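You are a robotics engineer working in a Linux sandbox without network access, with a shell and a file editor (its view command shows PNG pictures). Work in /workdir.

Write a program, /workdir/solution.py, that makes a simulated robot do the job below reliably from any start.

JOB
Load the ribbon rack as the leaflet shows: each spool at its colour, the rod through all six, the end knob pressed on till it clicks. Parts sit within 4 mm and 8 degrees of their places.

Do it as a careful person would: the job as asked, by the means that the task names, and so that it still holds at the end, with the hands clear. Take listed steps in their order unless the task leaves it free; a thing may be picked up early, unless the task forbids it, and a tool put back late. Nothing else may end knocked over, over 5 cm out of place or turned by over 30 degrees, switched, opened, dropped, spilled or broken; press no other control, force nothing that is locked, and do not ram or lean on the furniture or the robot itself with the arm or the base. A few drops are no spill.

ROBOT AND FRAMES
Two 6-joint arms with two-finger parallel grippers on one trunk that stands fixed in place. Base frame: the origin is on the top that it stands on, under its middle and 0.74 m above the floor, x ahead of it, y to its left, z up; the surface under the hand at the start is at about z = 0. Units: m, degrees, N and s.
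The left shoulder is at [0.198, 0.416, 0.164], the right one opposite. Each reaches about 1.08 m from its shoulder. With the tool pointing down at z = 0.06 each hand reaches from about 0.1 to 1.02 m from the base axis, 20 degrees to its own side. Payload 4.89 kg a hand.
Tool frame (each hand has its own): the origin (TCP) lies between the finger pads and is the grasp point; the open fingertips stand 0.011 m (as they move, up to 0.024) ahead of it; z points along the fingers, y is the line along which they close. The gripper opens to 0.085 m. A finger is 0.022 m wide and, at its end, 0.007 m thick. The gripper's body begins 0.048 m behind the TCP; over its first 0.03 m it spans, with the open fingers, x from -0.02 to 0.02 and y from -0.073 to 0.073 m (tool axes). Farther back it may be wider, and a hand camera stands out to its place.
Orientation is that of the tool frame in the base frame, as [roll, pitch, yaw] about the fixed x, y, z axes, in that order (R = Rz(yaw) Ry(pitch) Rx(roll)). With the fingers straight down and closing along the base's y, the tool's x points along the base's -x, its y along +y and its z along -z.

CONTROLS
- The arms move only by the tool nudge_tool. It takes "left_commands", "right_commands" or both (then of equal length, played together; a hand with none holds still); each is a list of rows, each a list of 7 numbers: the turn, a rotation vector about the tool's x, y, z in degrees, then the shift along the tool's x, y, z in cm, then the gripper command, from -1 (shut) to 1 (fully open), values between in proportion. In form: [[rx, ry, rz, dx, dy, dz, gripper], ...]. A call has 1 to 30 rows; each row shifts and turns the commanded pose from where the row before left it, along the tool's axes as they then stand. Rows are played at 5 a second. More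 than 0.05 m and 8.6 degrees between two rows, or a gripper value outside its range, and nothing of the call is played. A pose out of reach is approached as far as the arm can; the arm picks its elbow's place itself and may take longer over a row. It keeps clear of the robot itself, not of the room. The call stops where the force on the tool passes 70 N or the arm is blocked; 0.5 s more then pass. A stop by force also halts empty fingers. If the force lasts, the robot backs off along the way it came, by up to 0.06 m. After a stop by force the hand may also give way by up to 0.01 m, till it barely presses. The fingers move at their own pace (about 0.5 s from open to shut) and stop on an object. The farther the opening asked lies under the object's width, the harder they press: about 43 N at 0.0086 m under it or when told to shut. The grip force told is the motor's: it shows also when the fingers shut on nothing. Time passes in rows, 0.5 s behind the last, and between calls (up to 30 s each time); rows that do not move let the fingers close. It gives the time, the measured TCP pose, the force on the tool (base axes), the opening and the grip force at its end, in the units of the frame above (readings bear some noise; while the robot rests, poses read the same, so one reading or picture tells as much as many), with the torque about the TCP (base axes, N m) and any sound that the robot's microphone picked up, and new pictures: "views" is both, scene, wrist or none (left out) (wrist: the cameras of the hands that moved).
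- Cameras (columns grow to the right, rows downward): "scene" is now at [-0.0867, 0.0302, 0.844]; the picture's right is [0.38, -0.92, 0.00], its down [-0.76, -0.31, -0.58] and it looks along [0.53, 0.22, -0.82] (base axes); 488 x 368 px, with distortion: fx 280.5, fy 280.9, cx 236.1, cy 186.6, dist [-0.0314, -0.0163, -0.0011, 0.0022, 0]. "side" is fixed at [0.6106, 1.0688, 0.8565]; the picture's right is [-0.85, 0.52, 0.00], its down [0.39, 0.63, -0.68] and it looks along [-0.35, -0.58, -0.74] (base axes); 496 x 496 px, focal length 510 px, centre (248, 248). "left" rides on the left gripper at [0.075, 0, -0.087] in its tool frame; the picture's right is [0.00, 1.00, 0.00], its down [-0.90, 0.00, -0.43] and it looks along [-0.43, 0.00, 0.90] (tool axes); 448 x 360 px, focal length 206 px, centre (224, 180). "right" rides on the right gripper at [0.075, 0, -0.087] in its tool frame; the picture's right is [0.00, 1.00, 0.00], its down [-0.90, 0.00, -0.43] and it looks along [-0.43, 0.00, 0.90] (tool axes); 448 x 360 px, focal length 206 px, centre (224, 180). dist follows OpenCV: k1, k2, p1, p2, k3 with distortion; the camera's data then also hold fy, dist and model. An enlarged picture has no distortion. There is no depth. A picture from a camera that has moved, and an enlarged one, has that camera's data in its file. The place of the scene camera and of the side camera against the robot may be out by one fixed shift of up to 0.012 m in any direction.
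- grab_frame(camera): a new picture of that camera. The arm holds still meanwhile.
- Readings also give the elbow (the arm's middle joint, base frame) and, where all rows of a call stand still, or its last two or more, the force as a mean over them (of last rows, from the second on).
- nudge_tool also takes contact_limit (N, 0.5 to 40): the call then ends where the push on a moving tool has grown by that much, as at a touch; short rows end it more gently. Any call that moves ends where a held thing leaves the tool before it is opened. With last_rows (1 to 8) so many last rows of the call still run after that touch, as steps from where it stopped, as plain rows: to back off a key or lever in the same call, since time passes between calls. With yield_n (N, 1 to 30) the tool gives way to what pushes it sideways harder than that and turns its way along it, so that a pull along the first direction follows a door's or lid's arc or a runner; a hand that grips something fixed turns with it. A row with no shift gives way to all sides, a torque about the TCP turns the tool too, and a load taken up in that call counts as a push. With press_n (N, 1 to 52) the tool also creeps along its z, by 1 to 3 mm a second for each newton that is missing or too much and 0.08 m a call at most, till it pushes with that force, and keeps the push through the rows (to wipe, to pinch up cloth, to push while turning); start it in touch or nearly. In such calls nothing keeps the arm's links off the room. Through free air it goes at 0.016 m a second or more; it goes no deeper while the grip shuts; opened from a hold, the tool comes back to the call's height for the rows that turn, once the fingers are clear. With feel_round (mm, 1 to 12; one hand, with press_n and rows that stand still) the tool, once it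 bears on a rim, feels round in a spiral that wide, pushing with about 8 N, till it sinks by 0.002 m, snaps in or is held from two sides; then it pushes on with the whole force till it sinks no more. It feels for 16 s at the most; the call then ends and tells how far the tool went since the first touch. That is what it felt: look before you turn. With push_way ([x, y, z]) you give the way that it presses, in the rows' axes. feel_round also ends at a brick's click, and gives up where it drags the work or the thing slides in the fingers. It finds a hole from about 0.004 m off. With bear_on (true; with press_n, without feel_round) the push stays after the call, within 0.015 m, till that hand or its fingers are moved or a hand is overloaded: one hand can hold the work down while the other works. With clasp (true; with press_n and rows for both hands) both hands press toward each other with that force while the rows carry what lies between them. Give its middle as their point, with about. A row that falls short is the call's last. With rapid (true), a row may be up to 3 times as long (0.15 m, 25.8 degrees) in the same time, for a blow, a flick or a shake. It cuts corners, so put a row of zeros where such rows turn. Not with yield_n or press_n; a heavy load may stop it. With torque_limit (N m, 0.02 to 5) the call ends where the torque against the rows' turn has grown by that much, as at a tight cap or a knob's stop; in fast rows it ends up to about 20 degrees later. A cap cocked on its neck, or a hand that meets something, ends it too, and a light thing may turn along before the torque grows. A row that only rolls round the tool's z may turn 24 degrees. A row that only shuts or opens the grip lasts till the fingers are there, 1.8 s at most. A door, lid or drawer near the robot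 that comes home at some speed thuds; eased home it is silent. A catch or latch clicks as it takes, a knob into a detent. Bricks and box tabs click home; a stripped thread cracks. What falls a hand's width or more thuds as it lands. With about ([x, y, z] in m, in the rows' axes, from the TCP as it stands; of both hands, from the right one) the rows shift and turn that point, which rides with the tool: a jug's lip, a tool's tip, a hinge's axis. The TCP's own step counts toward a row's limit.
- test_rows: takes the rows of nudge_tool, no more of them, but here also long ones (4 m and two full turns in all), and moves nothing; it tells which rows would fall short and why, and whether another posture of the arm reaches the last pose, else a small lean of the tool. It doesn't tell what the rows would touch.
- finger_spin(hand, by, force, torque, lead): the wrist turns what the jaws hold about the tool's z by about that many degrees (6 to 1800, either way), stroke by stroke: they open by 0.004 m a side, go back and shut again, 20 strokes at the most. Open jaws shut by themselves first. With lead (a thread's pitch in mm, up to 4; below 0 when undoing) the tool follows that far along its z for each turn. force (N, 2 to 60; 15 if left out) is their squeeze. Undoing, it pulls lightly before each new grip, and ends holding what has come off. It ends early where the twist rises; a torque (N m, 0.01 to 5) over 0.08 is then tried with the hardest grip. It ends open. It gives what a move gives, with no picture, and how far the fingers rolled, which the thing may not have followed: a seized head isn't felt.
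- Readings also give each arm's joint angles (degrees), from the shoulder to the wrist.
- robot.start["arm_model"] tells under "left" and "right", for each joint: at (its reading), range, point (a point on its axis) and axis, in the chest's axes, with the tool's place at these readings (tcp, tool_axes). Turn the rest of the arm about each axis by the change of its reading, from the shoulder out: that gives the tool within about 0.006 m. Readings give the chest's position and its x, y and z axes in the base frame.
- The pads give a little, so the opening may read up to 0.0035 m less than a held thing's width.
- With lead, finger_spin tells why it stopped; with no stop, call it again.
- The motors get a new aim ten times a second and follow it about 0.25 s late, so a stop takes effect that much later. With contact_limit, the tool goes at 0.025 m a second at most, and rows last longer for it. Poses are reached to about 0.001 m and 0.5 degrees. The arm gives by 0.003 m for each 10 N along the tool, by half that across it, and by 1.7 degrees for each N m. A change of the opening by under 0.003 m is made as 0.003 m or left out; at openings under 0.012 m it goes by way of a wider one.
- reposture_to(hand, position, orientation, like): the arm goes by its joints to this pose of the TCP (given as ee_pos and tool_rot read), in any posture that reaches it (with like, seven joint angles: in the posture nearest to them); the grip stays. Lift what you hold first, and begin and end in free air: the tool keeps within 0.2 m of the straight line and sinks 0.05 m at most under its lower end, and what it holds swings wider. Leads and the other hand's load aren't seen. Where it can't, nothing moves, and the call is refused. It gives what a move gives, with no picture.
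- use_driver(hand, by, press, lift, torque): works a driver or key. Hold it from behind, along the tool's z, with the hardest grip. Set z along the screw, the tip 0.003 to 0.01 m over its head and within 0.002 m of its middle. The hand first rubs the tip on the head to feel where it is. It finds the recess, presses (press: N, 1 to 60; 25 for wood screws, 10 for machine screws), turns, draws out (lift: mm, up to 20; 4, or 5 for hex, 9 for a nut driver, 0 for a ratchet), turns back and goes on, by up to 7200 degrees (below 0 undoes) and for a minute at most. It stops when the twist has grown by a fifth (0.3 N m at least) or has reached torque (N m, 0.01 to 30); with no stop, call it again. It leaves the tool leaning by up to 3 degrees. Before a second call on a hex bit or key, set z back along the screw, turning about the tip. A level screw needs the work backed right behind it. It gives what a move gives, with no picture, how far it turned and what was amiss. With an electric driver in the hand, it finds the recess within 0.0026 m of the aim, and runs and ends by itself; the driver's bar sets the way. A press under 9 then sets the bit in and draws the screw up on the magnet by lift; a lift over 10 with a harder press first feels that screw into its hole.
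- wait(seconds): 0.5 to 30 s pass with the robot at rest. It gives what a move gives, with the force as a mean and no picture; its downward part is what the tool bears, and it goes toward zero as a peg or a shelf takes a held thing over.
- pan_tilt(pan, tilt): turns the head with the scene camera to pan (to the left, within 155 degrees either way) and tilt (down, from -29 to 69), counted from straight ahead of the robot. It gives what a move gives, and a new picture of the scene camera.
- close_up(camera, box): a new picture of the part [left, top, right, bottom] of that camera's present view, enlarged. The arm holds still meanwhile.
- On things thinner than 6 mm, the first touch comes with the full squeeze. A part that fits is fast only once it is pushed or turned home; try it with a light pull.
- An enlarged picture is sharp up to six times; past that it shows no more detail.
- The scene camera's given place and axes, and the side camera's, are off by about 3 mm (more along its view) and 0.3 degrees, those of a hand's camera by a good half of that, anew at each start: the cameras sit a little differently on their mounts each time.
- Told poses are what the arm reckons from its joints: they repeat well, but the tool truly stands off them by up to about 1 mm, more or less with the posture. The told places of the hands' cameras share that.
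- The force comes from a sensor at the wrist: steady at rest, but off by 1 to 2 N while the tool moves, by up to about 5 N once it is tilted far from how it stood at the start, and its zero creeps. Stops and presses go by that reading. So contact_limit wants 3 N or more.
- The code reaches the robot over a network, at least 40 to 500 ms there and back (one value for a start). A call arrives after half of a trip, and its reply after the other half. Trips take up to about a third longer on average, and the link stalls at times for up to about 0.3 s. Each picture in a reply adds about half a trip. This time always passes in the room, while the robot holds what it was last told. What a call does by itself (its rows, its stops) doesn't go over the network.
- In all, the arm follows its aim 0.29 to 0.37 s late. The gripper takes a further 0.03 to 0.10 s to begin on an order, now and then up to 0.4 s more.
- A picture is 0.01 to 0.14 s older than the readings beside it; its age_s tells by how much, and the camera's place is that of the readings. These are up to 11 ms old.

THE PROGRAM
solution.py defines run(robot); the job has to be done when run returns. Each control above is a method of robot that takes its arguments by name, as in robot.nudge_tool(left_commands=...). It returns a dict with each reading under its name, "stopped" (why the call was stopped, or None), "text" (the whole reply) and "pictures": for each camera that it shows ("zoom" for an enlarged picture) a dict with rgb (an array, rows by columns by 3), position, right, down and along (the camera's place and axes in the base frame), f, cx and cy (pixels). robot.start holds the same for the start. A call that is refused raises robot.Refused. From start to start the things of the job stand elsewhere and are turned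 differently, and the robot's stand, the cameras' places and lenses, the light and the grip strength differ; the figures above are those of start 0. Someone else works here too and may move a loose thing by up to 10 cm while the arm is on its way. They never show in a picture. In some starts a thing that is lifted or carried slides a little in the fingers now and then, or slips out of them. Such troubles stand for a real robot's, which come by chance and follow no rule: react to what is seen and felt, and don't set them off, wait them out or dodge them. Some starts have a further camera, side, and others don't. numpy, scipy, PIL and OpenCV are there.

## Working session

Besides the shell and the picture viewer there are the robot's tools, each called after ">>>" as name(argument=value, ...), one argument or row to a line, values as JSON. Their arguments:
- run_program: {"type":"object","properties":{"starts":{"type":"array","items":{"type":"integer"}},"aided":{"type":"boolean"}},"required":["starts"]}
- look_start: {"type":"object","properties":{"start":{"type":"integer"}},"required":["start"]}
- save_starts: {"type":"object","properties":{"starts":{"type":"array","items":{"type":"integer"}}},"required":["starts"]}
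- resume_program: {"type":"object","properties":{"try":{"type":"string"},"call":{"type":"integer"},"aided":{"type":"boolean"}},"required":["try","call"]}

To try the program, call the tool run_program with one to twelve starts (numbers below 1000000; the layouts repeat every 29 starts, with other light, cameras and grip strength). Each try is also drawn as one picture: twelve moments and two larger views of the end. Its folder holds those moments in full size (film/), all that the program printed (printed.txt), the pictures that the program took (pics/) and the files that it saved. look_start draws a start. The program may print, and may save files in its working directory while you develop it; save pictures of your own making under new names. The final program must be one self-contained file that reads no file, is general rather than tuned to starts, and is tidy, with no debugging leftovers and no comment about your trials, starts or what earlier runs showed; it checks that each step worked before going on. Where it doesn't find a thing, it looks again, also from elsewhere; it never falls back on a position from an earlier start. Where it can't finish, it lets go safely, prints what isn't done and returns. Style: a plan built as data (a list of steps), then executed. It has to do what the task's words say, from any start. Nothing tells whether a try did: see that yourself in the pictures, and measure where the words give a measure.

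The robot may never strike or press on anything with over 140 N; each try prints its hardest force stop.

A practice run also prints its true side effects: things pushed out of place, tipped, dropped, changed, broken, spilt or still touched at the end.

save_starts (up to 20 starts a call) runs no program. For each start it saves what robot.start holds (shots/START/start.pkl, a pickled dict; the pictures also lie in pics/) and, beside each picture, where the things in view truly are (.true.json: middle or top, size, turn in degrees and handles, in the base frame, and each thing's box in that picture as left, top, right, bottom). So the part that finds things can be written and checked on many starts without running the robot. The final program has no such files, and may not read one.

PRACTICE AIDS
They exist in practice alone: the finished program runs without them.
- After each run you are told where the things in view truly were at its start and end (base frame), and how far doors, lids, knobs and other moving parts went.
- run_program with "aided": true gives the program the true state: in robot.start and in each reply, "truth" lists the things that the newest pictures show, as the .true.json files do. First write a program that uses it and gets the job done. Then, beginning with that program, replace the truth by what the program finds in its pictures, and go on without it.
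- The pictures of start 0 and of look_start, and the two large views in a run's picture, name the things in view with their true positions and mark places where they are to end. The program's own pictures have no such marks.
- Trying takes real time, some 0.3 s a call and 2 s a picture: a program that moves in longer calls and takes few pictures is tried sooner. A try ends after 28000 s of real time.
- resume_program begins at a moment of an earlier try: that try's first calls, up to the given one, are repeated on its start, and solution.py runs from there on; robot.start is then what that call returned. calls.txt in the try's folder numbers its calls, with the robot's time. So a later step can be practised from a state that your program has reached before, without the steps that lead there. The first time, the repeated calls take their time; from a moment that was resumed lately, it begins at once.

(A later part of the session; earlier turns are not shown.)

```bash
cd /workdir && cat src/g_planner.py src/h_hands.py
```

```text
# ---------------------------------------------------------------- choosing grips and places

def leaning_grip(half, width, lean, spare):
    """The tool's pose in the frame of a round part that is taken aslant from behind its z.

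    The fingers' leading corners lie on the part's axis, `spare` short of its far face.
    """
    return shift(z=half - spare) @ turn(y=lean) @ shift(math.copysign(FINGER_HALF, lean), 0, -fingertip(width))


STANDING_KNOB_GRIP, LYING_KNOB_GRIP = (leaning_grip(KNOB_HALF, WIDTH["knob"], lean, 3.5 * MM) for lean in (55, 70))


def grip_from_above(point, along, width, depth):
    """The tool's pose with its x along a level direction and its fingertips `depth` under a point."""
    return frame(point + (fingertip(width) - depth) * UP, -UP, along)


def with_part_at(goal, held):
    """The tool's pose that brings a round part, held at this pose, to the goal, with the fingers pointing down."""
    return frame(place(goal), axis(goal), -UP) @ inverse(frame(place(held), axis(held), UP))


class Planner:
    """Rates the ways to do a thing by the room that they leave and the strain on the arm."""

    HOVER = 0.085
    ROD_GRIP, ROD_FIRST_DEPTH = 176 * MM, 115 * MM

    def __init__(self, body, table):
        self.body, self.table = body, table

    def cost(self, hand, poses, openings, without, load=None, rises=(0, HOVER), others=None, least=2.5 * MM):
        """For each pose, what it costs to come down to it from above; infinite where there is no room."""
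        poses = np.array(poses).reshape(-1, 4, 4)
        things, ground = self.table.things(without), self.table.ground()
        cost, room = np.zeros(len(poses)), np.full(len(poses), 0.04)
        for opening in openings:
            tool = carried(poses, np.vstack([PALM_BALLS, finger_balls(opening)]))
            room[room_around(tool, ground) < 1.5 * MM] = -1
        for rise in rises:
            left = np.flatnonzero(room > least)
            lifted = raised(poses[left], rise)
            room[left] = np.minimum(room[left], self.body.room(hand, lifted, things, max(openings), load, others))
            cost[left] = np.maximum(cost[left], self.body.strain(hand, lifted))
        left = np.flatnonzero(room > least)
        wrists = self.body.arms[hand].balls(self.body.arms[hand].joints(poses[left]))[2]
        room[left] = np.minimum(room[left], room_around(wrists, ground) if len(left) else 0)
        return np.where(room > least, cost + 3 * np.exp(-room.clip(0) / 0.007), np.inf)

    def effort(self, hand, poses):
        """A small cost for the way from where the hand stands."""
        arm = self.body.arms[hand]
        way = np.abs(arm.joints(np.array(poses)) - arm.joints(self.body.aim[hand])).max(-1)
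        return np.nan_to_num(way, nan=360.0) / 500

    @staticmethod
    def cheapest(options, what):
        """The rest of the option whose first entry, its cost, is lowest."""
        options = [option for option in options if np.isfinite(option[0])]
        if not options:
            raise NoRoom(f"no hand has room to {what}")
        return min(options, key=lambda option: option[0])[1:]

    # Views.

    def views(self, hand, points, reach, yaws=range(0, 360, 20), leans=(0, 20, -20), others=None):
        """(cost, pose) of tool poses from which the camera sees the points past the fingers."""
        ways = list(itertools.product(yaws, leans))
        poses = [downward(*middle_of(points), *way) @ shift(*-(CAMERA_PLACE + reach * CLEAR_SIGHT)) for way in ways]
        cost = self.cost(hand, poses, [self.body.opening(hand)], (), self.body.load[hand], (0,), others, 0.015)
        sights = np.array([apply(inverse(pose), points) for pose in poses]) - CAMERA_PLACE
        slopes = sights[..., :2] / sights[..., 2:]
        hidden = np.abs(slopes - slopes.clip(*CLEAR_SLOPES)).max((1, 2))
        return list(zip(cost + 5 * hidden + [abs(lean) / 60 for _, lean in ways], poses))

    def view(self, points, reach, hands=HANDS, dislike=lambda camera: 0, **options):
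        """The hand and the pose for a view; `dislike` adds a cost for the camera's place."""
        return self.cheapest([(cost + self.effort(hand, pose) + dislike(apply(pose, CAMERA_PLACE)), hand, pose)
                              for hand in hands for cost, pose in self.views(hand, points, reach, **options)], "look")

    # Spools.

    def over_slot(self, colour, rack):
        """The tool's pose with the spool in its seat and the camera toward the rack's middle."""
        return grip_from_above(place(rack @ seat(colour)), -np.sign(SLOT_X[colour]) * rack[:3, 0],
                               WIDTH[colour], 0.012)

    def slot_cost(self, hand, colour, rack):
        return self.cost(hand, self.over_slot(colour, rack), [0.066], ("rack", *COLOURS))[0]

    def rim_grips(self, hand, colour, poses):
        """(cost, pose) of the better grip on each spool that stands on its rim."""
        grips = [[frame(place(pose), -UP + axis(pose) * axis(pose)[2], sign * axis(pose))
                  @ shift(z=0.012 - fingertip(WIDTH[colour])) for sign in (-1, 1)] for pose in poses]
        costs = self.cost(hand, grips, [OPENING[colour]], [colour]).reshape(-1, 2)
        costs += self.effort(hand, grips) / 2
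        return [(cost.min(), pair[cost.argmin()]) for cost, pair in zip(costs, grips)]

    def seatings(self, colour):
        """(cost, hand, grip) of the ways to take the spool straight to its slot; none unless it stands on its rim."""
        spool, rack = self.table.pose(colour), self.table.pose("rack")
        options = [(cost + self.slot_cost(hand, colour, rack), hand, grip) for hand in HANDS
                   for cost, grip in self.rim_grips(hand, colour, [spool]) if abs(axis(spool)[2]) < 0.3]
        return [option for option in options if np.isfinite(option[0])]

    def leaning_grips(self, hand, name, lean, ends=(0, 180)):
        """(cost, pose) of the best grip with this lean on a spool or the knob, from behind it or from either end."""
        half, pose = KNOB_HALF if name == "knob" else SPOOL_HALF, self.table.pose(name)
        ways = list(itertools.product(ends, range(0, 360, 12), (3.5 * MM, 6.5 * MM)))
        grips = np.array([pose @ turn(x=end) @ turn(z=spin) @ leaning_grip(half, WIDTH[name], lean, spare)
                          for end, spin, spare in ways])
        cost = self.cost(hand, grips, [WIDTH[name], OPENING[name]], [name]) + self.effort(hand, grips)
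        cost += [60 * spare for _, _, spare in ways]
        return cost.min(), grips[cost.argmin()]

    def taking(self, name, direct):
        """The hand and grip of the cheapest direct way; where there is none, those of standing the part up."""
        return (*self.cheapest(direct, f"take the {title(name)}"), None) if direct else self.standing_up(name)

    def standing_up(self, name):
        """The hand, its grip on a spool or the knob, and the tool's pose with that set on its rim at a free spot."""
        spots, part = self.table.free_spots([name], 10), self.table.pose(name)
        height = max(WIDTH[name] / 2, 0.015)
        ways = [(spot + height * UP, room, yaw) for spot, room in spots for yaw in range(0, 360, 30)]
        if not ways:
            raise Trouble("there is no free spot on the board")
        onward = self.onward_costs(name, [level(*centre, yaw) @ turn(y=90) for centre, _, yaw in ways])
        spot_cost = np.array([2 * math.exp(-room / 0.05) + math.dist(centre, place(part)) for centre, room, _ in ways])
        options = []
        for hand, lean in itertools.product(HANDS, (55, 45, 35, 65, 74, 25, -25, -35, -45)):
            cost, grip = self.leaning_grips(hand, name, lean)
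            if np.isfinite(cost):
                held = place(inverse(grip) @ part)
                downs = np.array([downward(*centre, yaw, lean - math.copysign(90, lean)) @ shift(*-held)
                                  for centre, _, yaw in ways])
                joints = self.body.arms[hand].joints
                costs = (self.cost(hand, downs, [OPENING[name]], [name]) + spot_cost
                         + np.minimum(onward[hand], onward[OTHER[hand]] + 0.5)
                         + np.nan_to_num(np.abs(joints(downs) - joints(grip)).max(-1)) / 300)
                options.append((cost + costs.min() + abs(lean - 50) / 150, hand, grip, downs[costs.argmin()]))
        return self.cheapest(options, f"stand the {title(name)} on its rim")

    def onward_costs(self, name, stands):
        """For each hand, the costs of fitting a part that stands on its rim at each of these poses."""
        if name in COLOURS:
            return {hand: np.array([cost for cost, _ in self.rim_grips(hand, name, stands)])
                    + self.slot_cost(hand, name, self.table.pose("rack")) for hand in HANDS}
        grips = [[stand @ turn(x=end) @ LYING_KNOB_GRIP for end in (0, 180)] for stand in stands]
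        costs = self.cost("left", grips, [OPENING[name]], [name]).reshape(-1, 2).max(1)
        return {"left": costs, "right": costs + np.inf}

    # The rod and the knob.

    @staticmethod
    def rod_grip(rod, sign=1, back=ROD_GRIP, depth=8 * MM):
        """The tool's pose on the shaft, `back` from the tip, with the camera toward the tip or, by sign, away."""
        point = place(rod @ shift(z=-back))
        return grip_from_above(point, sign * axis(rod), WIDTH["rod"], min(depth, point[2] - BOARD_TOP - 2.5 * MM))

    def rod_taking(self):
        """The right hand's grip on the loose rod, and the sign and the distance from the tip that it has."""
        rod, rack, options = self.table.pose("rod"), self.table.pose("rack"), []
        for sign, aside, depth in itertools.product((1, -1), (0, -16, 16, -32, 32), (8, 2)):
            back = self.ROD_GRIP + aside * MM
            poses = [self.rod_grip(rod, sign, back, depth * MM), *self.threading(rack, sign, back)]
            cost = self.cost("right", poses, [WIDTH["rod"], OPENING["rod"]], ["rod"]).sum()
            options.append((cost + abs(aside) / 10 + (8 - depth), poses[0], (sign, back)))
        return self.cheapest(options, "take the rod")

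    @staticmethod
    def head_grip(rod):
        return grip_from_above(place(rod @ ROD_HEAD @ shift(z=-4 * MM)), axis(rod), WIDTH["knob"], 0.01)

    def threading(self, rack, sign=1, back=ROD_GRIP):
        """The right hand's poses with the rod before the purple plate and part way in."""
        return [self.rod_grip(rack @ on_rod_axis(PLATE_OUTER - depth), sign, back)
                for depth in (-0.02, self.ROD_FIRST_DEPTH)]

    @staticmethod
    def backstop(rack, x):
        """The right hand's pose with the edge of its shut fingers on the rod's axis at x."""
        return grip_from_above(apply(rack, [x + FINGER_HALF, 0, HOLE_Z]), -rack[:3, 0], 0, 0.013)

    @staticmethod
    def brace(rack):
        """The left hand's pose with the edges of its open fingers on the red plate."""
        return grip_from_above(apply(rack, [-PLATE_OUTER - FINGER_HALF, 0, HOLE_Z]), rack[:3, 0], OPENING["rod"], 0.012)

    def knob_grips(self):
        """(cost, hand, grip) of the ways to take the knob straight to the rod."""
        options = [(cost + abs(lean - 55) / 30, "left", grip) for lean in (55, 48, 62, 70, 76)
                   for cost, grip in [self.leaning_grips("left", "knob", lean, ends=[0])]]
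        return [option for option in options if np.isfinite(option[0])]

    # The rack.

    @staticmethod
    def rack_grip(x, yaw, lean):
        """The tool's pose in the rack's frame with the fingers on the rails at x."""
        height = DOT_Z + 2.5 * MM + FINGER_HALF * abs(math.sin(math.radians(lean)))
        return downward(x, 0, height, yaw, lean) @ shift(z=-fingertip(WIDTH["rack"]))

    def working_cost(self, racks):
        """How hard the loading, the threading and the pressing are with the rack at each of these poses."""
        parts = ("rack", "rod", "knob", *COLOURS)

        def worst(hand, poses_of, opening, load=None):
            poses = [poses_of(rack) for rack in racks]
            return self.cost(hand, poses, [opening], parts, load).reshape(len(racks), -1).max(1)

        rod, knob = balls_of("rod", inverse(self.rod_grip(ROD_HOME)) @ ROD_HOME)[::6], inverse(STANDING_KNOB_GRIP)
        costs = [np.min([worst(hand, lambda rack: [self.over_slot(colour, rack) for colour in half], 0.066)
                         for hand in HANDS], 0) for half in (("red", "yellow"), ("green", "purple"))]
        costs += [worst("right", lambda rack: self.threading(rack), OPENING["rod"], rod),
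                  worst("right", lambda rack: [self.backstop(rack, x) for x in (0.12, 0.26)], 0),
                  worst("left", lambda rack: [self.brace(rack)], OPENING["rod"]),
                  worst("left", lambda rack: [with_part_at(rack @ KNOB_HOME @ shift(z=z), knob)
                                              for z in (0.015, -0.04)], OPENING["knob"])]
        return np.sum(costs, 0)

    def rack_cost(self, racks):
        """The working cost, and more where a rack crowds another part or overhangs the board."""
        skin = carried(np.array(racks), balls_of("rack", np.eye(4))[::3])
        rest = [solid for name in ("rest", "rod") if name in self.table.loose
                for solid in solids_of(name, self.table.pose(name))]
        room = np.minimum(room_around(skin, self.table.things(("rack", "rest", "rod", *self.table.fitted)), 0.1),
                          room_around(skin, rest, 0.1) + 0.01)
        inset = apply(inverse(self.table.board), skin[..., :3])[..., 0].min(1) + BOARD_DEPTH / 2
        cost = np.where((room > 0.012) & (inset > -0.01), 5 * np.exp(-room / 0.02) + np.exp(-inset / 0.02), np.inf)
        left = np.flatnonzero(np.isfinite(cost))
        if len(left):
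            cost[left] += self.working_cost([racks[i] for i in left])
        return cost

    def rack_move(self):
        """None if the rack stands well; otherwise the hand, its grip and its pose at a better place."""
        now = self.table.pose("rack")
        xs, ys = np.arange(-0.21, 0.0, 0.015), np.arange(-0.03, 0.16, 0.015)
        ways = list(itertools.product(xs, ys, (0, -12, 12, -24, 24)))
        racks = [self.table.board @ level(x, y, BOARD_TOP, askew - 90) for x, y, askew in ways]
        costs = self.rack_cost(racks) + [abs(askew) / 50 for _, _, askew in ways]
        costs += [distance(rack, now) for rack in racks]
        if angle_between(now[:3, 0], [0, -1, 0]) < 28 and self.rack_cost([now])[0] < costs.min() + 0.8:
            return None
        options, best = [], np.argsort(costs)[:20]
        for hand, x, yaw, lean in itertools.product(HANDS, (0, -0.032, 0.032), (0, 180), (0, -14, 14)):
            grip = self.rack_grip(x, yaw, lean)
            poses = np.array([now, *(racks[i] for i in best)]) @ grip
            at_grip, *at_goals = self.cost(hand, poses, [OPENING["rack"]], ["rack"])
            joints = self.body.arms[hand].joints(poses)
            totals = (at_grip + costs[best] + at_goals + np.nan_to_num(np.abs(joints[1:] - joints[0]).max(-1)) / 200
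                      + abs(x) * 15 + abs(lean) / 25)
            options += [(total, hand, poses[0], goal) for total, goal in zip(totals, poses[1:])]
        return self.cheapest(options, "turn the rack")


# ---------------------------------------------------------------- moving about, looking, taking and setting down

def around(pose, margin):
    """The x range and y range around a pose."""
    return tuple((middle - margin, middle + margin) for middle in place(pose)[:2])


def key_points(name, pose):
    """Points that a picture of the part has to hold."""
    if name == "rack":
        return apply(pose, [(SLOT_X[colour], DOT_Y, DOT_Z) for colour in COLOURS])
    return np.vstack([solid.skin(0.03) for solid in solids_of(name, pose)])


def above(point):
    """A cost for a camera's place that grows with its distance from the upright through the point."""
    return lambda camera: 20 * math.dist(camera[:2], point[:2])


class Worker:
    """The robot at its table: what every step of the job is made of."""

    ARM_GAP, EASY_REACH, LOW, HIGH, TOUCH = 0.04, 0.62, 0.105, 0.4, 5.0

    def __init__(self, robot):
        self.body, self.table = Body(robot), Table()
        self.eyes, self.planner = Eyes(self.body), Planner(self.body, self.table)
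        self.taken_at, self.way_out = {}, {}

    # Moving about.

    def travel(self, hand, goal, then=(), other_stays=False):
        """Take the hand to the goal, with the other arm clear of it there and at the poses that follow."""
        body, other = self.body, OTHER[hand]
        needed = body.outline(hand, np.array([goal, *then])).reshape(-1, 4)
        if not other_stays and room_between(needed, body.standing(other)) < self.ARM_GAP:
            self.park(other, needed)
        legs = body.route(hand, goal, self.table.solids(), body.standing(other))
        if legs is None and not other_stays:
            self.park(other, np.vstack([needed, body.standing(hand)]))
            legs = body.route(hand, goal, self.table.solids(), body.standing(other))
        if legs is None:
            raise Trouble(f"the {hand} hand finds no free way")
        body.follow(hand, legs)

    def park(self, hand, needed):
        """Take the arm up and away from the balls that mark the room needed."""
        body, arm = self.body, self.body.arms[hand]
        now, solids = arm.joints(body.aim[hand]), self.table.solids()
        joints = np.array([(pan, lift, elbow, lift + elbow, 90, np.clip(now[5], -120, 120))
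                           for pan in range(-105, 31, 15) for lift, elbow in ((0, 88), (-25, 105), (-15, 70))], float)
        poses = arm.poses(joints)
        gaps = np.array([room_between(balls, needed) for balls in body.outline(hand, poses)])
        merits = np.minimum(gaps, 0.2) - np.abs(joints - now).max(1) / 1500
        for i in np.argsort(-merits)[:8]:
            legs = body.route(hand, poses[i], solids, body.standing(OTHER[hand])) if gaps[i] > 0.01 else None
            if legs is not None:
                return body.follow(hand, legs)
        raise Trouble(f"the {hand} arm cannot get out of the way")

    def gather(self, hand):
        """Raise the hand over all that may stand on the table and, if it is far out, draw it toward its shoulder."""
        aim = self.body.aim[hand]
        out = (place(aim) - self.body.arms[hand].base) * [1, 1, 0]
        goal = moved(aim, -out * max(0.0, 1 - self.EASY_REACH / np.linalg.norm(out)))
        self.body.slide(hand, raised(goal, max(0.0, self.HIGH - aim[2, 3])), 0.02)

    def rise(self, hand, height):
        self.body.slide(hand, raised(self.body.aim[hand], height), 0.02)

    def approach(self, hand, goal):
        """Go straight to the goal, where nothing should be touched."""
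        if self.body.feel(hand, goal, self.TOUCH):
            raise Trouble(f"the {hand} hand touched something on its way in")
        self.body.expect_free(hand, None)

    def settle(self, hand, goal, tolerance=0.4 * MM, point=(0, 0, 0)):
        """Trim the aim until this point of the tool frame reads as standing where the goal has it."""
        for _ in range(3):
            miss = apply(goal, point) - apply(self.body.pose(hand), point)
            if np.linalg.norm(miss) < tolerance:
                return
            self.approach(hand, moved(self.body.aim[hand], 0.7 * miss))

    def way_to(self, hand, goal, direction):
        """How far the hand still is from the goal along a direction."""
        return (place(goal) - place(self.body.pose(hand))) @ direction

    # Looking.

    def face(self, points, reach, other_stays=False, **options):
        """Bring a camera to where it sees the points. Returns its hand."""
        body, middle = self.body, middle_of(points)
        if other_stays:
            options["others"] = body.standing(OTHER[options["hands"][0]])
        hand, pose = self.planner.view(points, reach, **options)
        width = min(0.15, np.linalg.norm(points - middle, axis=1).max())
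        sight = line((*middle, width), (*apply(pose, CAMERA_PLACE), 0.03), 6)
        if not other_stays and room_between(sight, body.standing(OTHER[hand])) < 0:
            self.park(OTHER[hand], np.vstack([sight, body.outline(hand, pose[None])[0]]))
        self.travel(hand, pose, other_stays=other_stays)
        return hand

    def look(self, points, reach, **options):
        """An enlarged picture of the points from a place chosen for it."""
        return self.eyes.close(self.face(points, reach, **options), points)

    def locate(self, name, pictures, area):
        table = self.table
        if name == "rack":
            return find_rack(pictures, area)
        if name == "rod":
            return find_rod(pictures, area)
        if name in COLOURS:
            return find_round(name, pictures, area, table.floor, hint=table.loose.get(name))
        heads = [place(table.pose("rod") @ ROD_HEAD)] if "rod" in {**table.loose, **table.fitted} else []
        knob = find_round(name, pictures, area, table.floor, heads, table.loose.get(name))
        return None if knob is None else with_bore_seen(knob, pictures)

    def measure(self, hand, name):
        """Look at a loose part from where the hand stands. Returns how far it lies from where it was thought."""
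        before = self.table.pose(name)
        middle = before @ shift(z=-ROD_LENGTH / 2) if name == "rod" else before
        pose = self.locate(name, [self.eyes.close(hand, key_points(name, before))], around(middle, 0.012))
        if pose is None:
            pose = self.locate(name, [self.eyes.wide(hand)], around(middle, 0.12))
        if pose is None:
            raise Trouble(f"the {title(name)} is not where it was")
        if name in COLOURS or name == "knob":
            sign = math.copysign(1, axis(pose) @ axis(before)) if name in COLOURS else 1
            spin = before[:3, 0] if abs(axis(pose) @ before[:3, 0]) < 0.9 else None
            pose = frame(place(pose), sign * axis(pose), spin)
        self.table.loose[name] = pose
        return np.linalg.norm(key_points(name, pose) - key_points(name, before), axis=1).max()

    def inspect(self, name, reach=0.22, **options):
        """Bring a camera over a loose part and measure it."""
        for _ in range(3):
            hand = self.face(key_points(name, self.table.pose(name)), reach, **options)
            if self.measure(hand, name) < 0.012:
                return
        raise Trouble(f"the {title(name)} does not stay in place")

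    def refit_rack(self, pictures, dots=3):
        """Measure the rack in pictures that show at least so many of its dots. Returns how far it had moved."""
        before = self.table.pose("rack")
        freedom = (5 * MM, 5 * MM, 0.5 * MM * (len(pictures) > 1), 0, 0, 3)
        pose, found, _ = fit(pictures, shapes_of("rack"), raised(before, BOARD_TOP - before[2, 3]), freedom, 6 * MM)
        if np.sum(np.greater(found, 0.6)) < dots:
            raise Trouble("the rack is not where it was")
        self.table.loose["rack"] = pose
        return np.linalg.norm(key_points("rack", pose) - key_points("rack", before), axis=1).max()

    def refit_spool(self, hand, picture):
        """Measure how the held spool lies in the fingers."""
        tool, (colour, held) = self.body.pose(hand), self.body.held[hand]
        pose, found, _ = fit([picture], shapes_of(colour), tool @ held, (3 * MM, 0.5 * MM, 2 * MM, 0, 4, 0.5),
                             0.011, tool[:3, :3])
        if max(found) < 0.6:
            raise Trouble(f"the {title(colour)} does not lie in the fingers as it was taken")
        self.body.hold(hand, colour, inverse(tool) @ pose)

    def refit_knob(self, hand):
        """Measure how far the held knob has slid, by its dark upper edge in front of the rack's wood."""
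        tool, (_, held) = self.body.pose(hand), self.body.held[hand]
        knob = tool @ held
        picture = self.eyes.close(hand, key_points("knob", knob)).against_wood(place(knob))
        sight = frame(place(knob), place(knob) - place(picture.pose), tool[:3, 0])
        pose, found, _ = fit([picture], lambda _: [("dark", 1, knob_cloud())], knob, (3 * MM, 0, 0, 0, 0, 0),
                             4 * MM, sight[:3, :3])
        if found[0] > 0.2:
            self.body.hold(hand, "knob", inverse(tool) @ pose)

    # Taking and setting down.

    def take(self, hand, name, grip, look=True):
        """Grip a part at the planned pose. Returns False if the part has been moved and a new plan is due."""
        body, grip = self.body, inverse(self.table.pose(name)) @ grip
        body.set_opening(hand, OPENING[name])
        planned = self.table.pose(name) @ grip
        self.travel(hand, raised(planned, Planner.HOVER), [planned])
        if look and self.measure(hand, name) > 6 * MM:
            return False
        goal = self.table.pose(name) @ grip
        self.approach(hand, raised(goal, 0.06))
        self.approach(hand, goal)
        self.settle(hand, goal, 0.8 * MM)
        self.shut(hand, name)
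        self.taken_at[hand] = body.aim[hand]
        held = inverse(body.pose(hand)) @ self.table.loose.pop(name)
        body.hold(hand, name, shift(y=-held[1, 3]) @ held)
        return True

    def shut(self, hand, name):
        reached = self.body.set_opening(hand, 0.0)
        if not -3.5 * MM < reached - WIDTH[name] < 2 * MM:
            raise Trouble(f"the {hand} fingers shut to {reached / MM:.0f} mm, not to {WIDTH[name] / MM:.0f} mm")

    def release(self, hand, opening):
        """Open the fingers. Returns the pose of what they held."""
        pose = self.body.pose(hand) @ self.body.held[hand][1]
        self.body.forget(hand)
        self.body.set_opening(hand, opening)
        return pose

    def set_down(self, hand, goal, slack=0.012):
        """Lower the held part until it bears, within `slack` of the goal's height, let go of it and rise."""
        body, (name, _) = self.body, self.body.held[hand]
        self.travel(hand, raised(goal, 0.025), [goal, raised(goal, Planner.HOVER)])
        if not body.feel(hand, raised(goal, 8 * MM), 4.0):
            body.feel(hand, raised(goal, -8 * MM), 4.0, 2 * MM)
        if self.way_to(hand, goal, -UP) > slack and not body.has_slid(hand):
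            raise Trouble(f"something lies where the {title(name)} was to stand")
        self.table.loose[name] = self.release(hand, OPENING[name])
        body.slide(hand, raised(body.aim[hand], 0.015), 5 * MM)
        self.rise(hand, Planner.HOVER - 0.015)

    def let_go(self):
        """Back each hand out of the work, raise it and put back what it still holds."""
        body = self.body
        body.call("wait", seconds=1.0)
        with contextlib.suppress(Trouble):
            body.check_grips()
        for hand in HANDS:
            if body.has_slid(hand) and body.aim[hand][2, 3] < self.LOW:
                self.release(hand, OPENING[body.held[hand][0]])
            if not body.held[hand] and body.asked[hand] == 0 and body.opening(hand) > 2 * MM:
                body.set_opening(hand, min(body.opening(hand) + 0.016, FULL_OPENING))
            if hand in self.way_out and body.feel(hand, self.way_out.pop(hand), 20.0) and body.held[hand]:
                self.release(hand, OPENING[body.held[hand][0]])
            body.feel(hand, raised(body.aim[hand], np.clip(0.2 - body.aim[hand][2, 3], 0, 0.07)), 15.0)
        for hand in HANDS:
            with contextlib.suppress(Trouble):
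                if body.held[hand]:
                    self.set_down(hand, self.taken_at[hand], np.inf)
            if body.held[hand]:
                body.feel(hand, raised(body.aim[hand], -body.aim[hand][2, 3]), 4.0)
                self.release(hand, OPENING[body.held[hand][0]])
                self.rise(hand, Planner.HOVER)

    def withdraw(self):
        """Take both hands high and away from the board."""
        body = self.body
        middle = (0.4, 0.0, 0.0) if self.table.board is None else place(self.table.board)
        for hand in HANDS:
            self.park(hand, np.vstack([body.standing(OTHER[hand]), (*middle, 0.15)]))
            if not body.held[hand]:
                body.set_opening(hand, FULL_OPENING)
```

```bash
cd /workdir && cat src/e_finders.py src/f_table.py
```

```text
# ---------------------------------------------------------------- finding the parts

def rod_end(length):
    """The cloud of the rod's last stretch, up to its tip."""
    return np.vstack([circle(ROD_RADIUS, -length, 24), circle(ROD_RADIUS, -ROD_CONE, 24), circle(2 * MM, 0, 24)])


def knob_cloud(z=0.0):
    """The cloud of the knob, or of the rod's head, with its middle at z."""
    return np.vstack([circle(radius, z + height) for height, radius in KNOB_PROFILE])


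def shapes_of(name, count=None):
    """The outlines, or the first few of them, that a part shows to a camera at a point of its frame."""
    def spool(camera):
        body = np.vstack([circle(SPOOL_RADIUS, z) for z in (-SPOOL_HALF, SPOOL_HALF)])
        face = math.copysign(SPOOL_HALF, camera[2])
        rings = [(name, -1, circle(RING_OUTER, face)), (name, 1, circle(RING_INNER, face))]
        return [(name, 1, body)] + (rings if abs(camera[2]) - SPOOL_HALF > 0.25 * np.linalg.norm(camera) else [])

    def knob(_):
        return [("brown", 1, knob_cloud())]

    def rod(_):
        return [("brown", 1, knob_cloud(-ROD_SHAFT - KNOB_HALF)), ("wood", 1, rod_end(0.024))]

    def rack(_):
        return [(colour, 1, circle(DOT_RADIUS, DOT_Z) + [SLOT_X[colour], DOT_Y, 0]) for colour in COLOURS]

    shapes = {"knob": knob, "rod": rod, "rack": rack}.get(name, spool)
    return lambda camera: shapes(camera)[:count]


def find_board(pictures):
    """The board's pose on the table, told by its wooden trim, or None."""
    def trim(inset):
        front, side = inset - BOARD_DEPTH / 2, BOARD_WIDTH / 2 - inset
        return np.vstack([line((front, -side, BOARD_TOP), (front, side, BOARD_TOP), 30)]
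                         + [line((front, y, BOARD_TOP), (0.05, y, BOARD_TOP), 15) for y in (-side, side)])

    pattern = [("wood", 1, trim(4 * MM)), ("wood", -0.5, trim(0.02)), ("wood", -0.5, trim(-0.012))]
    (pose, score), = search(pictures, pattern, ((0.25, 0.65), (-0.7, 0.7)), np.arange(-12, 12.1, 0.75), 4 * MM)
    return pose if score > 0.3 else None


def find_leaflet(pictures, board):
    """The pose of the middle of the leaflet's front edge, or None."""
    half = LEAFLET_WIDTH / 2
    inside, before = (line((x, -half, BOARD_TOP), (x, half, BOARD_TOP), 40) for x in (6 * MM, -6 * MM))
    beside = np.vstack([line((6 * MM, s * (half + 0.01), BOARD_TOP), (6 * MM, s * (half + 0.06), BOARD_TOP), 5)
                        for s in (-1, 1)])
    x, y, _ = place(board)
    (pose, score), = search(pictures, [("paper", 1, inside), ("paper", -1, before), ("paper", -0.3, beside)],
                            ((x - 0.1, x + 0.2), (y - 0.15, y + 0.15)), yaw_of(board) + np.arange(-9, 9.1, 1.5))
    return pose if score > 0.15 else None


def find_rack(pictures, area):
    """The rack's pose, told by its six dots, or None."""
    pattern = []
    for colour in COLOURS:
        dot = [SLOT_X[colour], DOT_Y, BOARD_TOP + DOT_Z]
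        pattern += [(colour, 1, circle(3 * MM, 0, 3) + dot), (colour, -1, circle(0.014, 0, 4) + dot)]
    (guess, score), = search(pictures, pattern, area, np.arange(-180, 180, 3))
    if score < 2:
        return None
    pose, found, _ = fit(pictures, shapes_of("rack"), raised(guess, BOARD_TOP), (0.01, 0.01, 0, 0, 0, 5), 5 * MM)
    return pose if np.sum(np.greater(found, 0.6)) >= 3 else None


def find_rod(pictures, area):
    """The pose of the rod on its rest, on the board or aslant on something, or None."""
    height = BOARD_TOP + 0.016
    head = [KNOB_HALF - ROD_LENGTH / 2, 0, height]
    shaft = line((0.035 - ROD_LENGTH / 2, 0, height), (ROD_LENGTH / 2 - 0.012, 0, height), 12)
    beside = np.vstack([shaft + [0, s * 0.03, 0] for s in (-1, 1)])
    pattern = [("brown", 1, circle(6 * MM, 0, 6) + head), ("wood", 1, shaft), ("wood", -0.5, beside)]
    (middle, score), = search(pictures, pattern, area, np.arange(-180, 180, 2))
    if score < 1.1:
        return None
    best, best_score = None, 0.35
    for tip, slope, sink, tip_over in ((REST_AXIS_Z, 0, 2 * MM, 0), (ROD_RADIUS, 1.5, 2 * MM, 0), (0.02, 0, 0.015, 8)):
        guess = middle @ shift(ROD_LENGTH / 2, 0, BOARD_TOP + tip) @ turn(y=90 + slope)
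        pose, found, _ = fit(pictures, shapes_of("rod"), guess, (0.01, 0.01, sink, 0, tip_over, 3), axes=middle[:3, :3])
        if np.mean(found) > best_score:
            best, best_score = pose, np.mean(found) + 0.1
    return best


def find_on_axis(name, pictures, poses, rack):
    """The pose of the knob, or of the rod told by its head, among poses along the rack's axis, or None."""
    best, best_score = None, 0.45
    for guess in poses:
        pose, found, _ = fit(pictures, shapes_of(name, 1), guess, (8 * MM, 2 * MM, MM, 0, 0, 0), axes=rack[:3, :3])
        if np.mean(found) > best_score:
            best, best_score = pose, np.mean(found)
    return best


def with_bore_seen(knob, pictures):
    """The pose of a knob that stands on an end, turned bore up if its top shows a dark middle."""
    if abs(axis(knob)[2]) < 0.9:
        return knob
    top = place(knob) + KNOB_HALF * UP
    middle, ring = (sum(picture.sample(picture.rgb, picture.project(top + circle(radius))[None]).sum()
                        for picture in pictures if picture.shows(picture.project(top)))
                    for radius in (3.5 * MM, 8.5 * MM))
    return knob @ turn(x=180) if (middle < 0.75 * ring) != (axis(knob)[2] > 0) else knob


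def find_round(name, pictures, area, floor, taken=(), hint=None):
    """The pose of a spool or of the knob, in line with none of the taken points, or None.

    It is sought on a face and on its side, on what `floor` gives as the height under a point.
    Failing that, it is sought near the hint and then perched on something, at any slant.
    """
    radius, half, tint = (KNOB_RADIUS, KNOB_HALF, "brown") if name == "knob" else (SPOOL_RADIUS, SPOOL_HALF, name)
    height, lean = BOARD_TOP + 1.5 * half, 0 if name == "knob" else 8
    pattern = [(tint, 1, circle(0.65 * radius, height, 12)), (tint, -1, circle(1.7 * radius, height, 12))]
    seeds = [place(seed) for seed, match in search(pictures, pattern, area, count=4) if match > 0.25]

    def resting():
        for x, y, z in seeds:
            under = floor((x, y, z), radius)
            yield shift(x, y, under + half) @ turn(x=180), (0.02, 0.02, lean * 0.3 * MM, lean, lean, 0)
            for yaw in range(0, 360 if name == "knob" else 180, 45):
                yield level(x, y, under + radius, yaw) @ turn(y=90), (0.02, 0.02, 0, 0, 0, 20)

    def perched():
        if hint is not None:
            yield hint, (0.01, 0.01, 5 * MM, 10, 10, 10)
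        slants = [(0, 180)] + list(itertools.product(range(0, 360, 60), (140, 100)))
        for seed, picture, rise in itertools.product(seeds[:2], pictures, (0.01, 0.05)):
            seen = seed + height * UP
            if picture.sample(picture.field(tint), picture.project(seen + circle(0.65 * radius))[None]).mean() > 0.4:
                centre = seen + (place(picture.pose) - seen) * rise / (picture.pose[2, 3] - height)
                yield from ((level(*centre, yaw) @ turn(y=pitch), (0.02, 0.02, 0.02, 25, 25, 25))
                            for yaw, pitch in slants)

    def is_taken(centre):
        return any(np.linalg.norm(np.cross(unit(centre - camera), point - camera)) < 1.2 * radius
                   for point in taken for camera in (place(picture.pose) for picture in pictures))

    best, best_score, enough = None, 0.6, 0.65 if name == "knob" else 0.8
    for guesses, bonus in ((resting, 0.0), (perched, -0.1)):
        for guess, freedom in guesses() if best_score < enough else ():
            pose, found, _ = fit(pictures, shapes_of(name), guess, freedom, 0.5 * radius)
            score = np.mean(found) + 0.05 * abs(axis(pose)[2]) + bonus
            if score > best_score and not is_taken(place(pose)):
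                best, best_score = pose, score
            if best_score > 0.93 + bonus:
                return best
    return best


# ---------------------------------------------------------------- what is known of the table

def seat(colour):
    """A spool's place in the rack's frame."""
    return shift(SLOT_X[colour], 0, SEAT_Z) @ turn(y=90)


def on_rod_axis(x):
    """The pose, in the rack's frame, of a rod that points to the red end and has its tip at x."""
    return shift(x, 0, HOLE_Z) @ turn(y=-90)


ROD_HOME = on_rod_axis(PLATE_OUTER - ROD_SHAFT)
ROD_HEAD = shift(z=KNOB_HALF - ROD_LENGTH)
KNOB_HOME = shift(-PLATE_OUTER - KNOB_HALF, 0, HOLE_Z) @ turn(y=90)


class Table:
    """The board, the leaflet, the loose parts and those that have been fitted to the rack."""

    CLUTTER_TOP, LEAFLET_TOP = 0.08, 0.29

    def __init__(self):
        self.board = self.leaflet = None
        self.loose, self.fitted = {}, {}
        self.surveyed = False

    def pose(self, name):
        if name in self.fitted:
            return self.loose["rack"] @ self.fitted[name]
        if name not in self.loose:
            raise Trouble(f"the {title(name)} is not to be seen")
        return self.loose[name]

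    def rod_out(self):
        """How far the rod still has to go in."""
        return place(self.fitted["rod"])[0] - place(ROD_HOME)[0] if "rod" in self.fitted else np.inf

    def floor(self, point, radius):
        """The height under the middle of a round part, which may lean from the board's edge down to the table."""
        x, y, _ = np.abs(apply(inverse(self.board), point))
        outside = max(0.0, x - BOARD_DEPTH / 2, y - BOARD_WIDTH / 2)
        return BOARD_TOP * radius / (radius + outside) if outside < radius else 0.0

    def area(self, margin):
        """The x range and y range of the board in front of the leaflet, with a margin."""
        x, y, _ = place(self.board)
        return ((x - BOARD_DEPTH / 2 - margin, self.leaflet[0, 3]),
                (y - BOARD_WIDTH / 2 - margin, y + BOARD_WIDTH / 2 + margin))

    def ground(self):
        top = block(np.eye(4), (-2, 2), (-2, 2), (-1, 0))
        if self.board is None:
            return [top]
        return [top, block(self.board, (-BOARD_DEPTH / 2, BOARD_DEPTH / 2), (-BOARD_WIDTH / 2, BOARD_WIDTH / 2),
                           (-1, BOARD_TOP))]

    def fixtures(self):
        """The robot's head on its pole, the leaflet, and whatever may stand behind and beside the board."""
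        base = np.eye(4)
        solids = [drum(base, 0.04, (0, 0.8)), drum(shift(-0.04), 0.12, (0.72, 1.0))]
        if self.leaflet is None:
            return solids + [block(base, (x, 2), (-2, 2), (0, top))
                             for x, top in ((-2, self.CLUTTER_TOP), (0.32, self.LEAFLET_TOP), (0.7, 2))]
        half, (x, y, _) = LEAFLET_WIDTH / 2 + 0.012, place(self.board)
        solids.append(block(base, (x + BOARD_DEPTH / 2, 2), (-2, 2), (0, 2)))
        solids.append(block(raised(self.leaflet, BOARD_TOP) @ turn(y=-LEAFLET_SLOPE), (0, LEAFLET_LENGTH),
                            (-half, half), (-0.2, 3 * MM)))
        across = [apply(inverse(self.board), place(self.pose(name)))[1] for name in COLOURS if name in self.loose]
        for side in (-1, 1):
            clear = max([BOARD_WIDTH / 2 + 0.02] + [side * spool + 0.042 for spool in across])
            solids += [block(self.board, (-0.3, 0.3), (side * clear, side * 2), (0, self.CLUTTER_TOP)),
                       block(base, (0.38, 2), (y + side * 0.55, side * 2), (0, self.LEAFLET_TOP))]
        if not self.surveyed:
            solids.append(block(self.board, (-0.32, 0.3), (-0.45, 0.45), (0, self.CLUTTER_TOP)))
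        return solids

    def things(self, without=()):
        """The fixtures and every part but those named."""
        names = [name for name in (*self.loose, *self.fitted) if name not in without]
        return self.fixtures() + [solid for name in names for solid in solids_of(name, self.pose(name))]

    def solids(self, without=()):
        return self.ground() + self.things(without)

    def free_spots(self, without, count):
        """Points on the board, well apart, that have the most room around them."""
        xs, ys = np.arange(0.045 - BOARD_DEPTH / 2, 0.1, 0.01), np.arange(-0.33, 0.331, 0.01)
        spots = apply(self.board, [(x, y, BOARD_TOP) for x in xs for y in ys])
        room = room_around(as_balls(spots + 0.015 * UP)[:, None], self.things(without), 0.15)
        room = np.minimum(room, 2 * (apply(inverse(self.board), spots)[:, 0] + BOARD_DEPTH / 2))
        chosen = []
        while len(chosen) < count and room.max() > 0.045:
            chosen.append((spots[np.argmax(room)], room.max()))
            room[np.linalg.norm(spots - chosen[-1][0], axis=1) < 0.055] = 0
        return chosen


class Eyes:
    """The two hand cameras."""

    MOST_ZOOM = 5

    def __init__(self, body):
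        self.body = body
        self.mount, self.checked = {hand: np.eye(4) for hand in HANDS}, set()
        self.offsets = {hand: [] for hand in HANDS}
        self.cast = {hand: cast_of(body.reading["pictures"][hand]) for hand in HANDS}
        self.lens = {hand: self.develop(hand, body.reading["pictures"][hand]) for hand in HANDS}
        for hand, lens in self.lens.items():
            lens.pose = inverse(body.pose(hand)) @ lens.pose

    def develop(self, hand, shot):
        """The picture, without the steady offset between the camera's told place and its place on the tool."""
        self.offsets[hand].append(shot["position"] - apply(self.body.pose(hand), CAMERA_PLACE))
        position = shot["position"] - np.median(self.offsets[hand], 0)
        return Picture({**shot, "position": position}, self.mount[hand], self.cast[hand])

    def pixels(self, hand, tool, points):
        return self.lens[hand].project(apply(inverse(tool), points))

    def wide(self, hand):
        return self.develop(hand, self.body.call("grab_frame", camera=hand)["pictures"][hand])

    def close(self, hand, points, margin=0.015):
        """An enlarged picture of the part of the view that holds the points."""
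        size = np.array(self.lens[hand].rgb.shape[1::-1])
        corners = np.array(list(itertools.product((-margin, margin), (-margin, margin), (0,))))
        pixels = self.pixels(hand, self.body.pose(hand), (np.reshape(points, (-1, 1, 3)) + corners).reshape(-1, 3))
        low, high = np.clip([pixels.min(0), pixels.max(0)], 0, size)
        span = size * max(((high - low) / size).max(), 1 / self.MOST_ZOOM)
        corner = np.clip((low + high - span) / 2, 0, size - span)
        box = [round(float(v)) for v in (*corner, *(corner + span))]
        return self.develop(hand, self.body.call("close_up", camera=hand, box=box)["pictures"]["zoom"])
```

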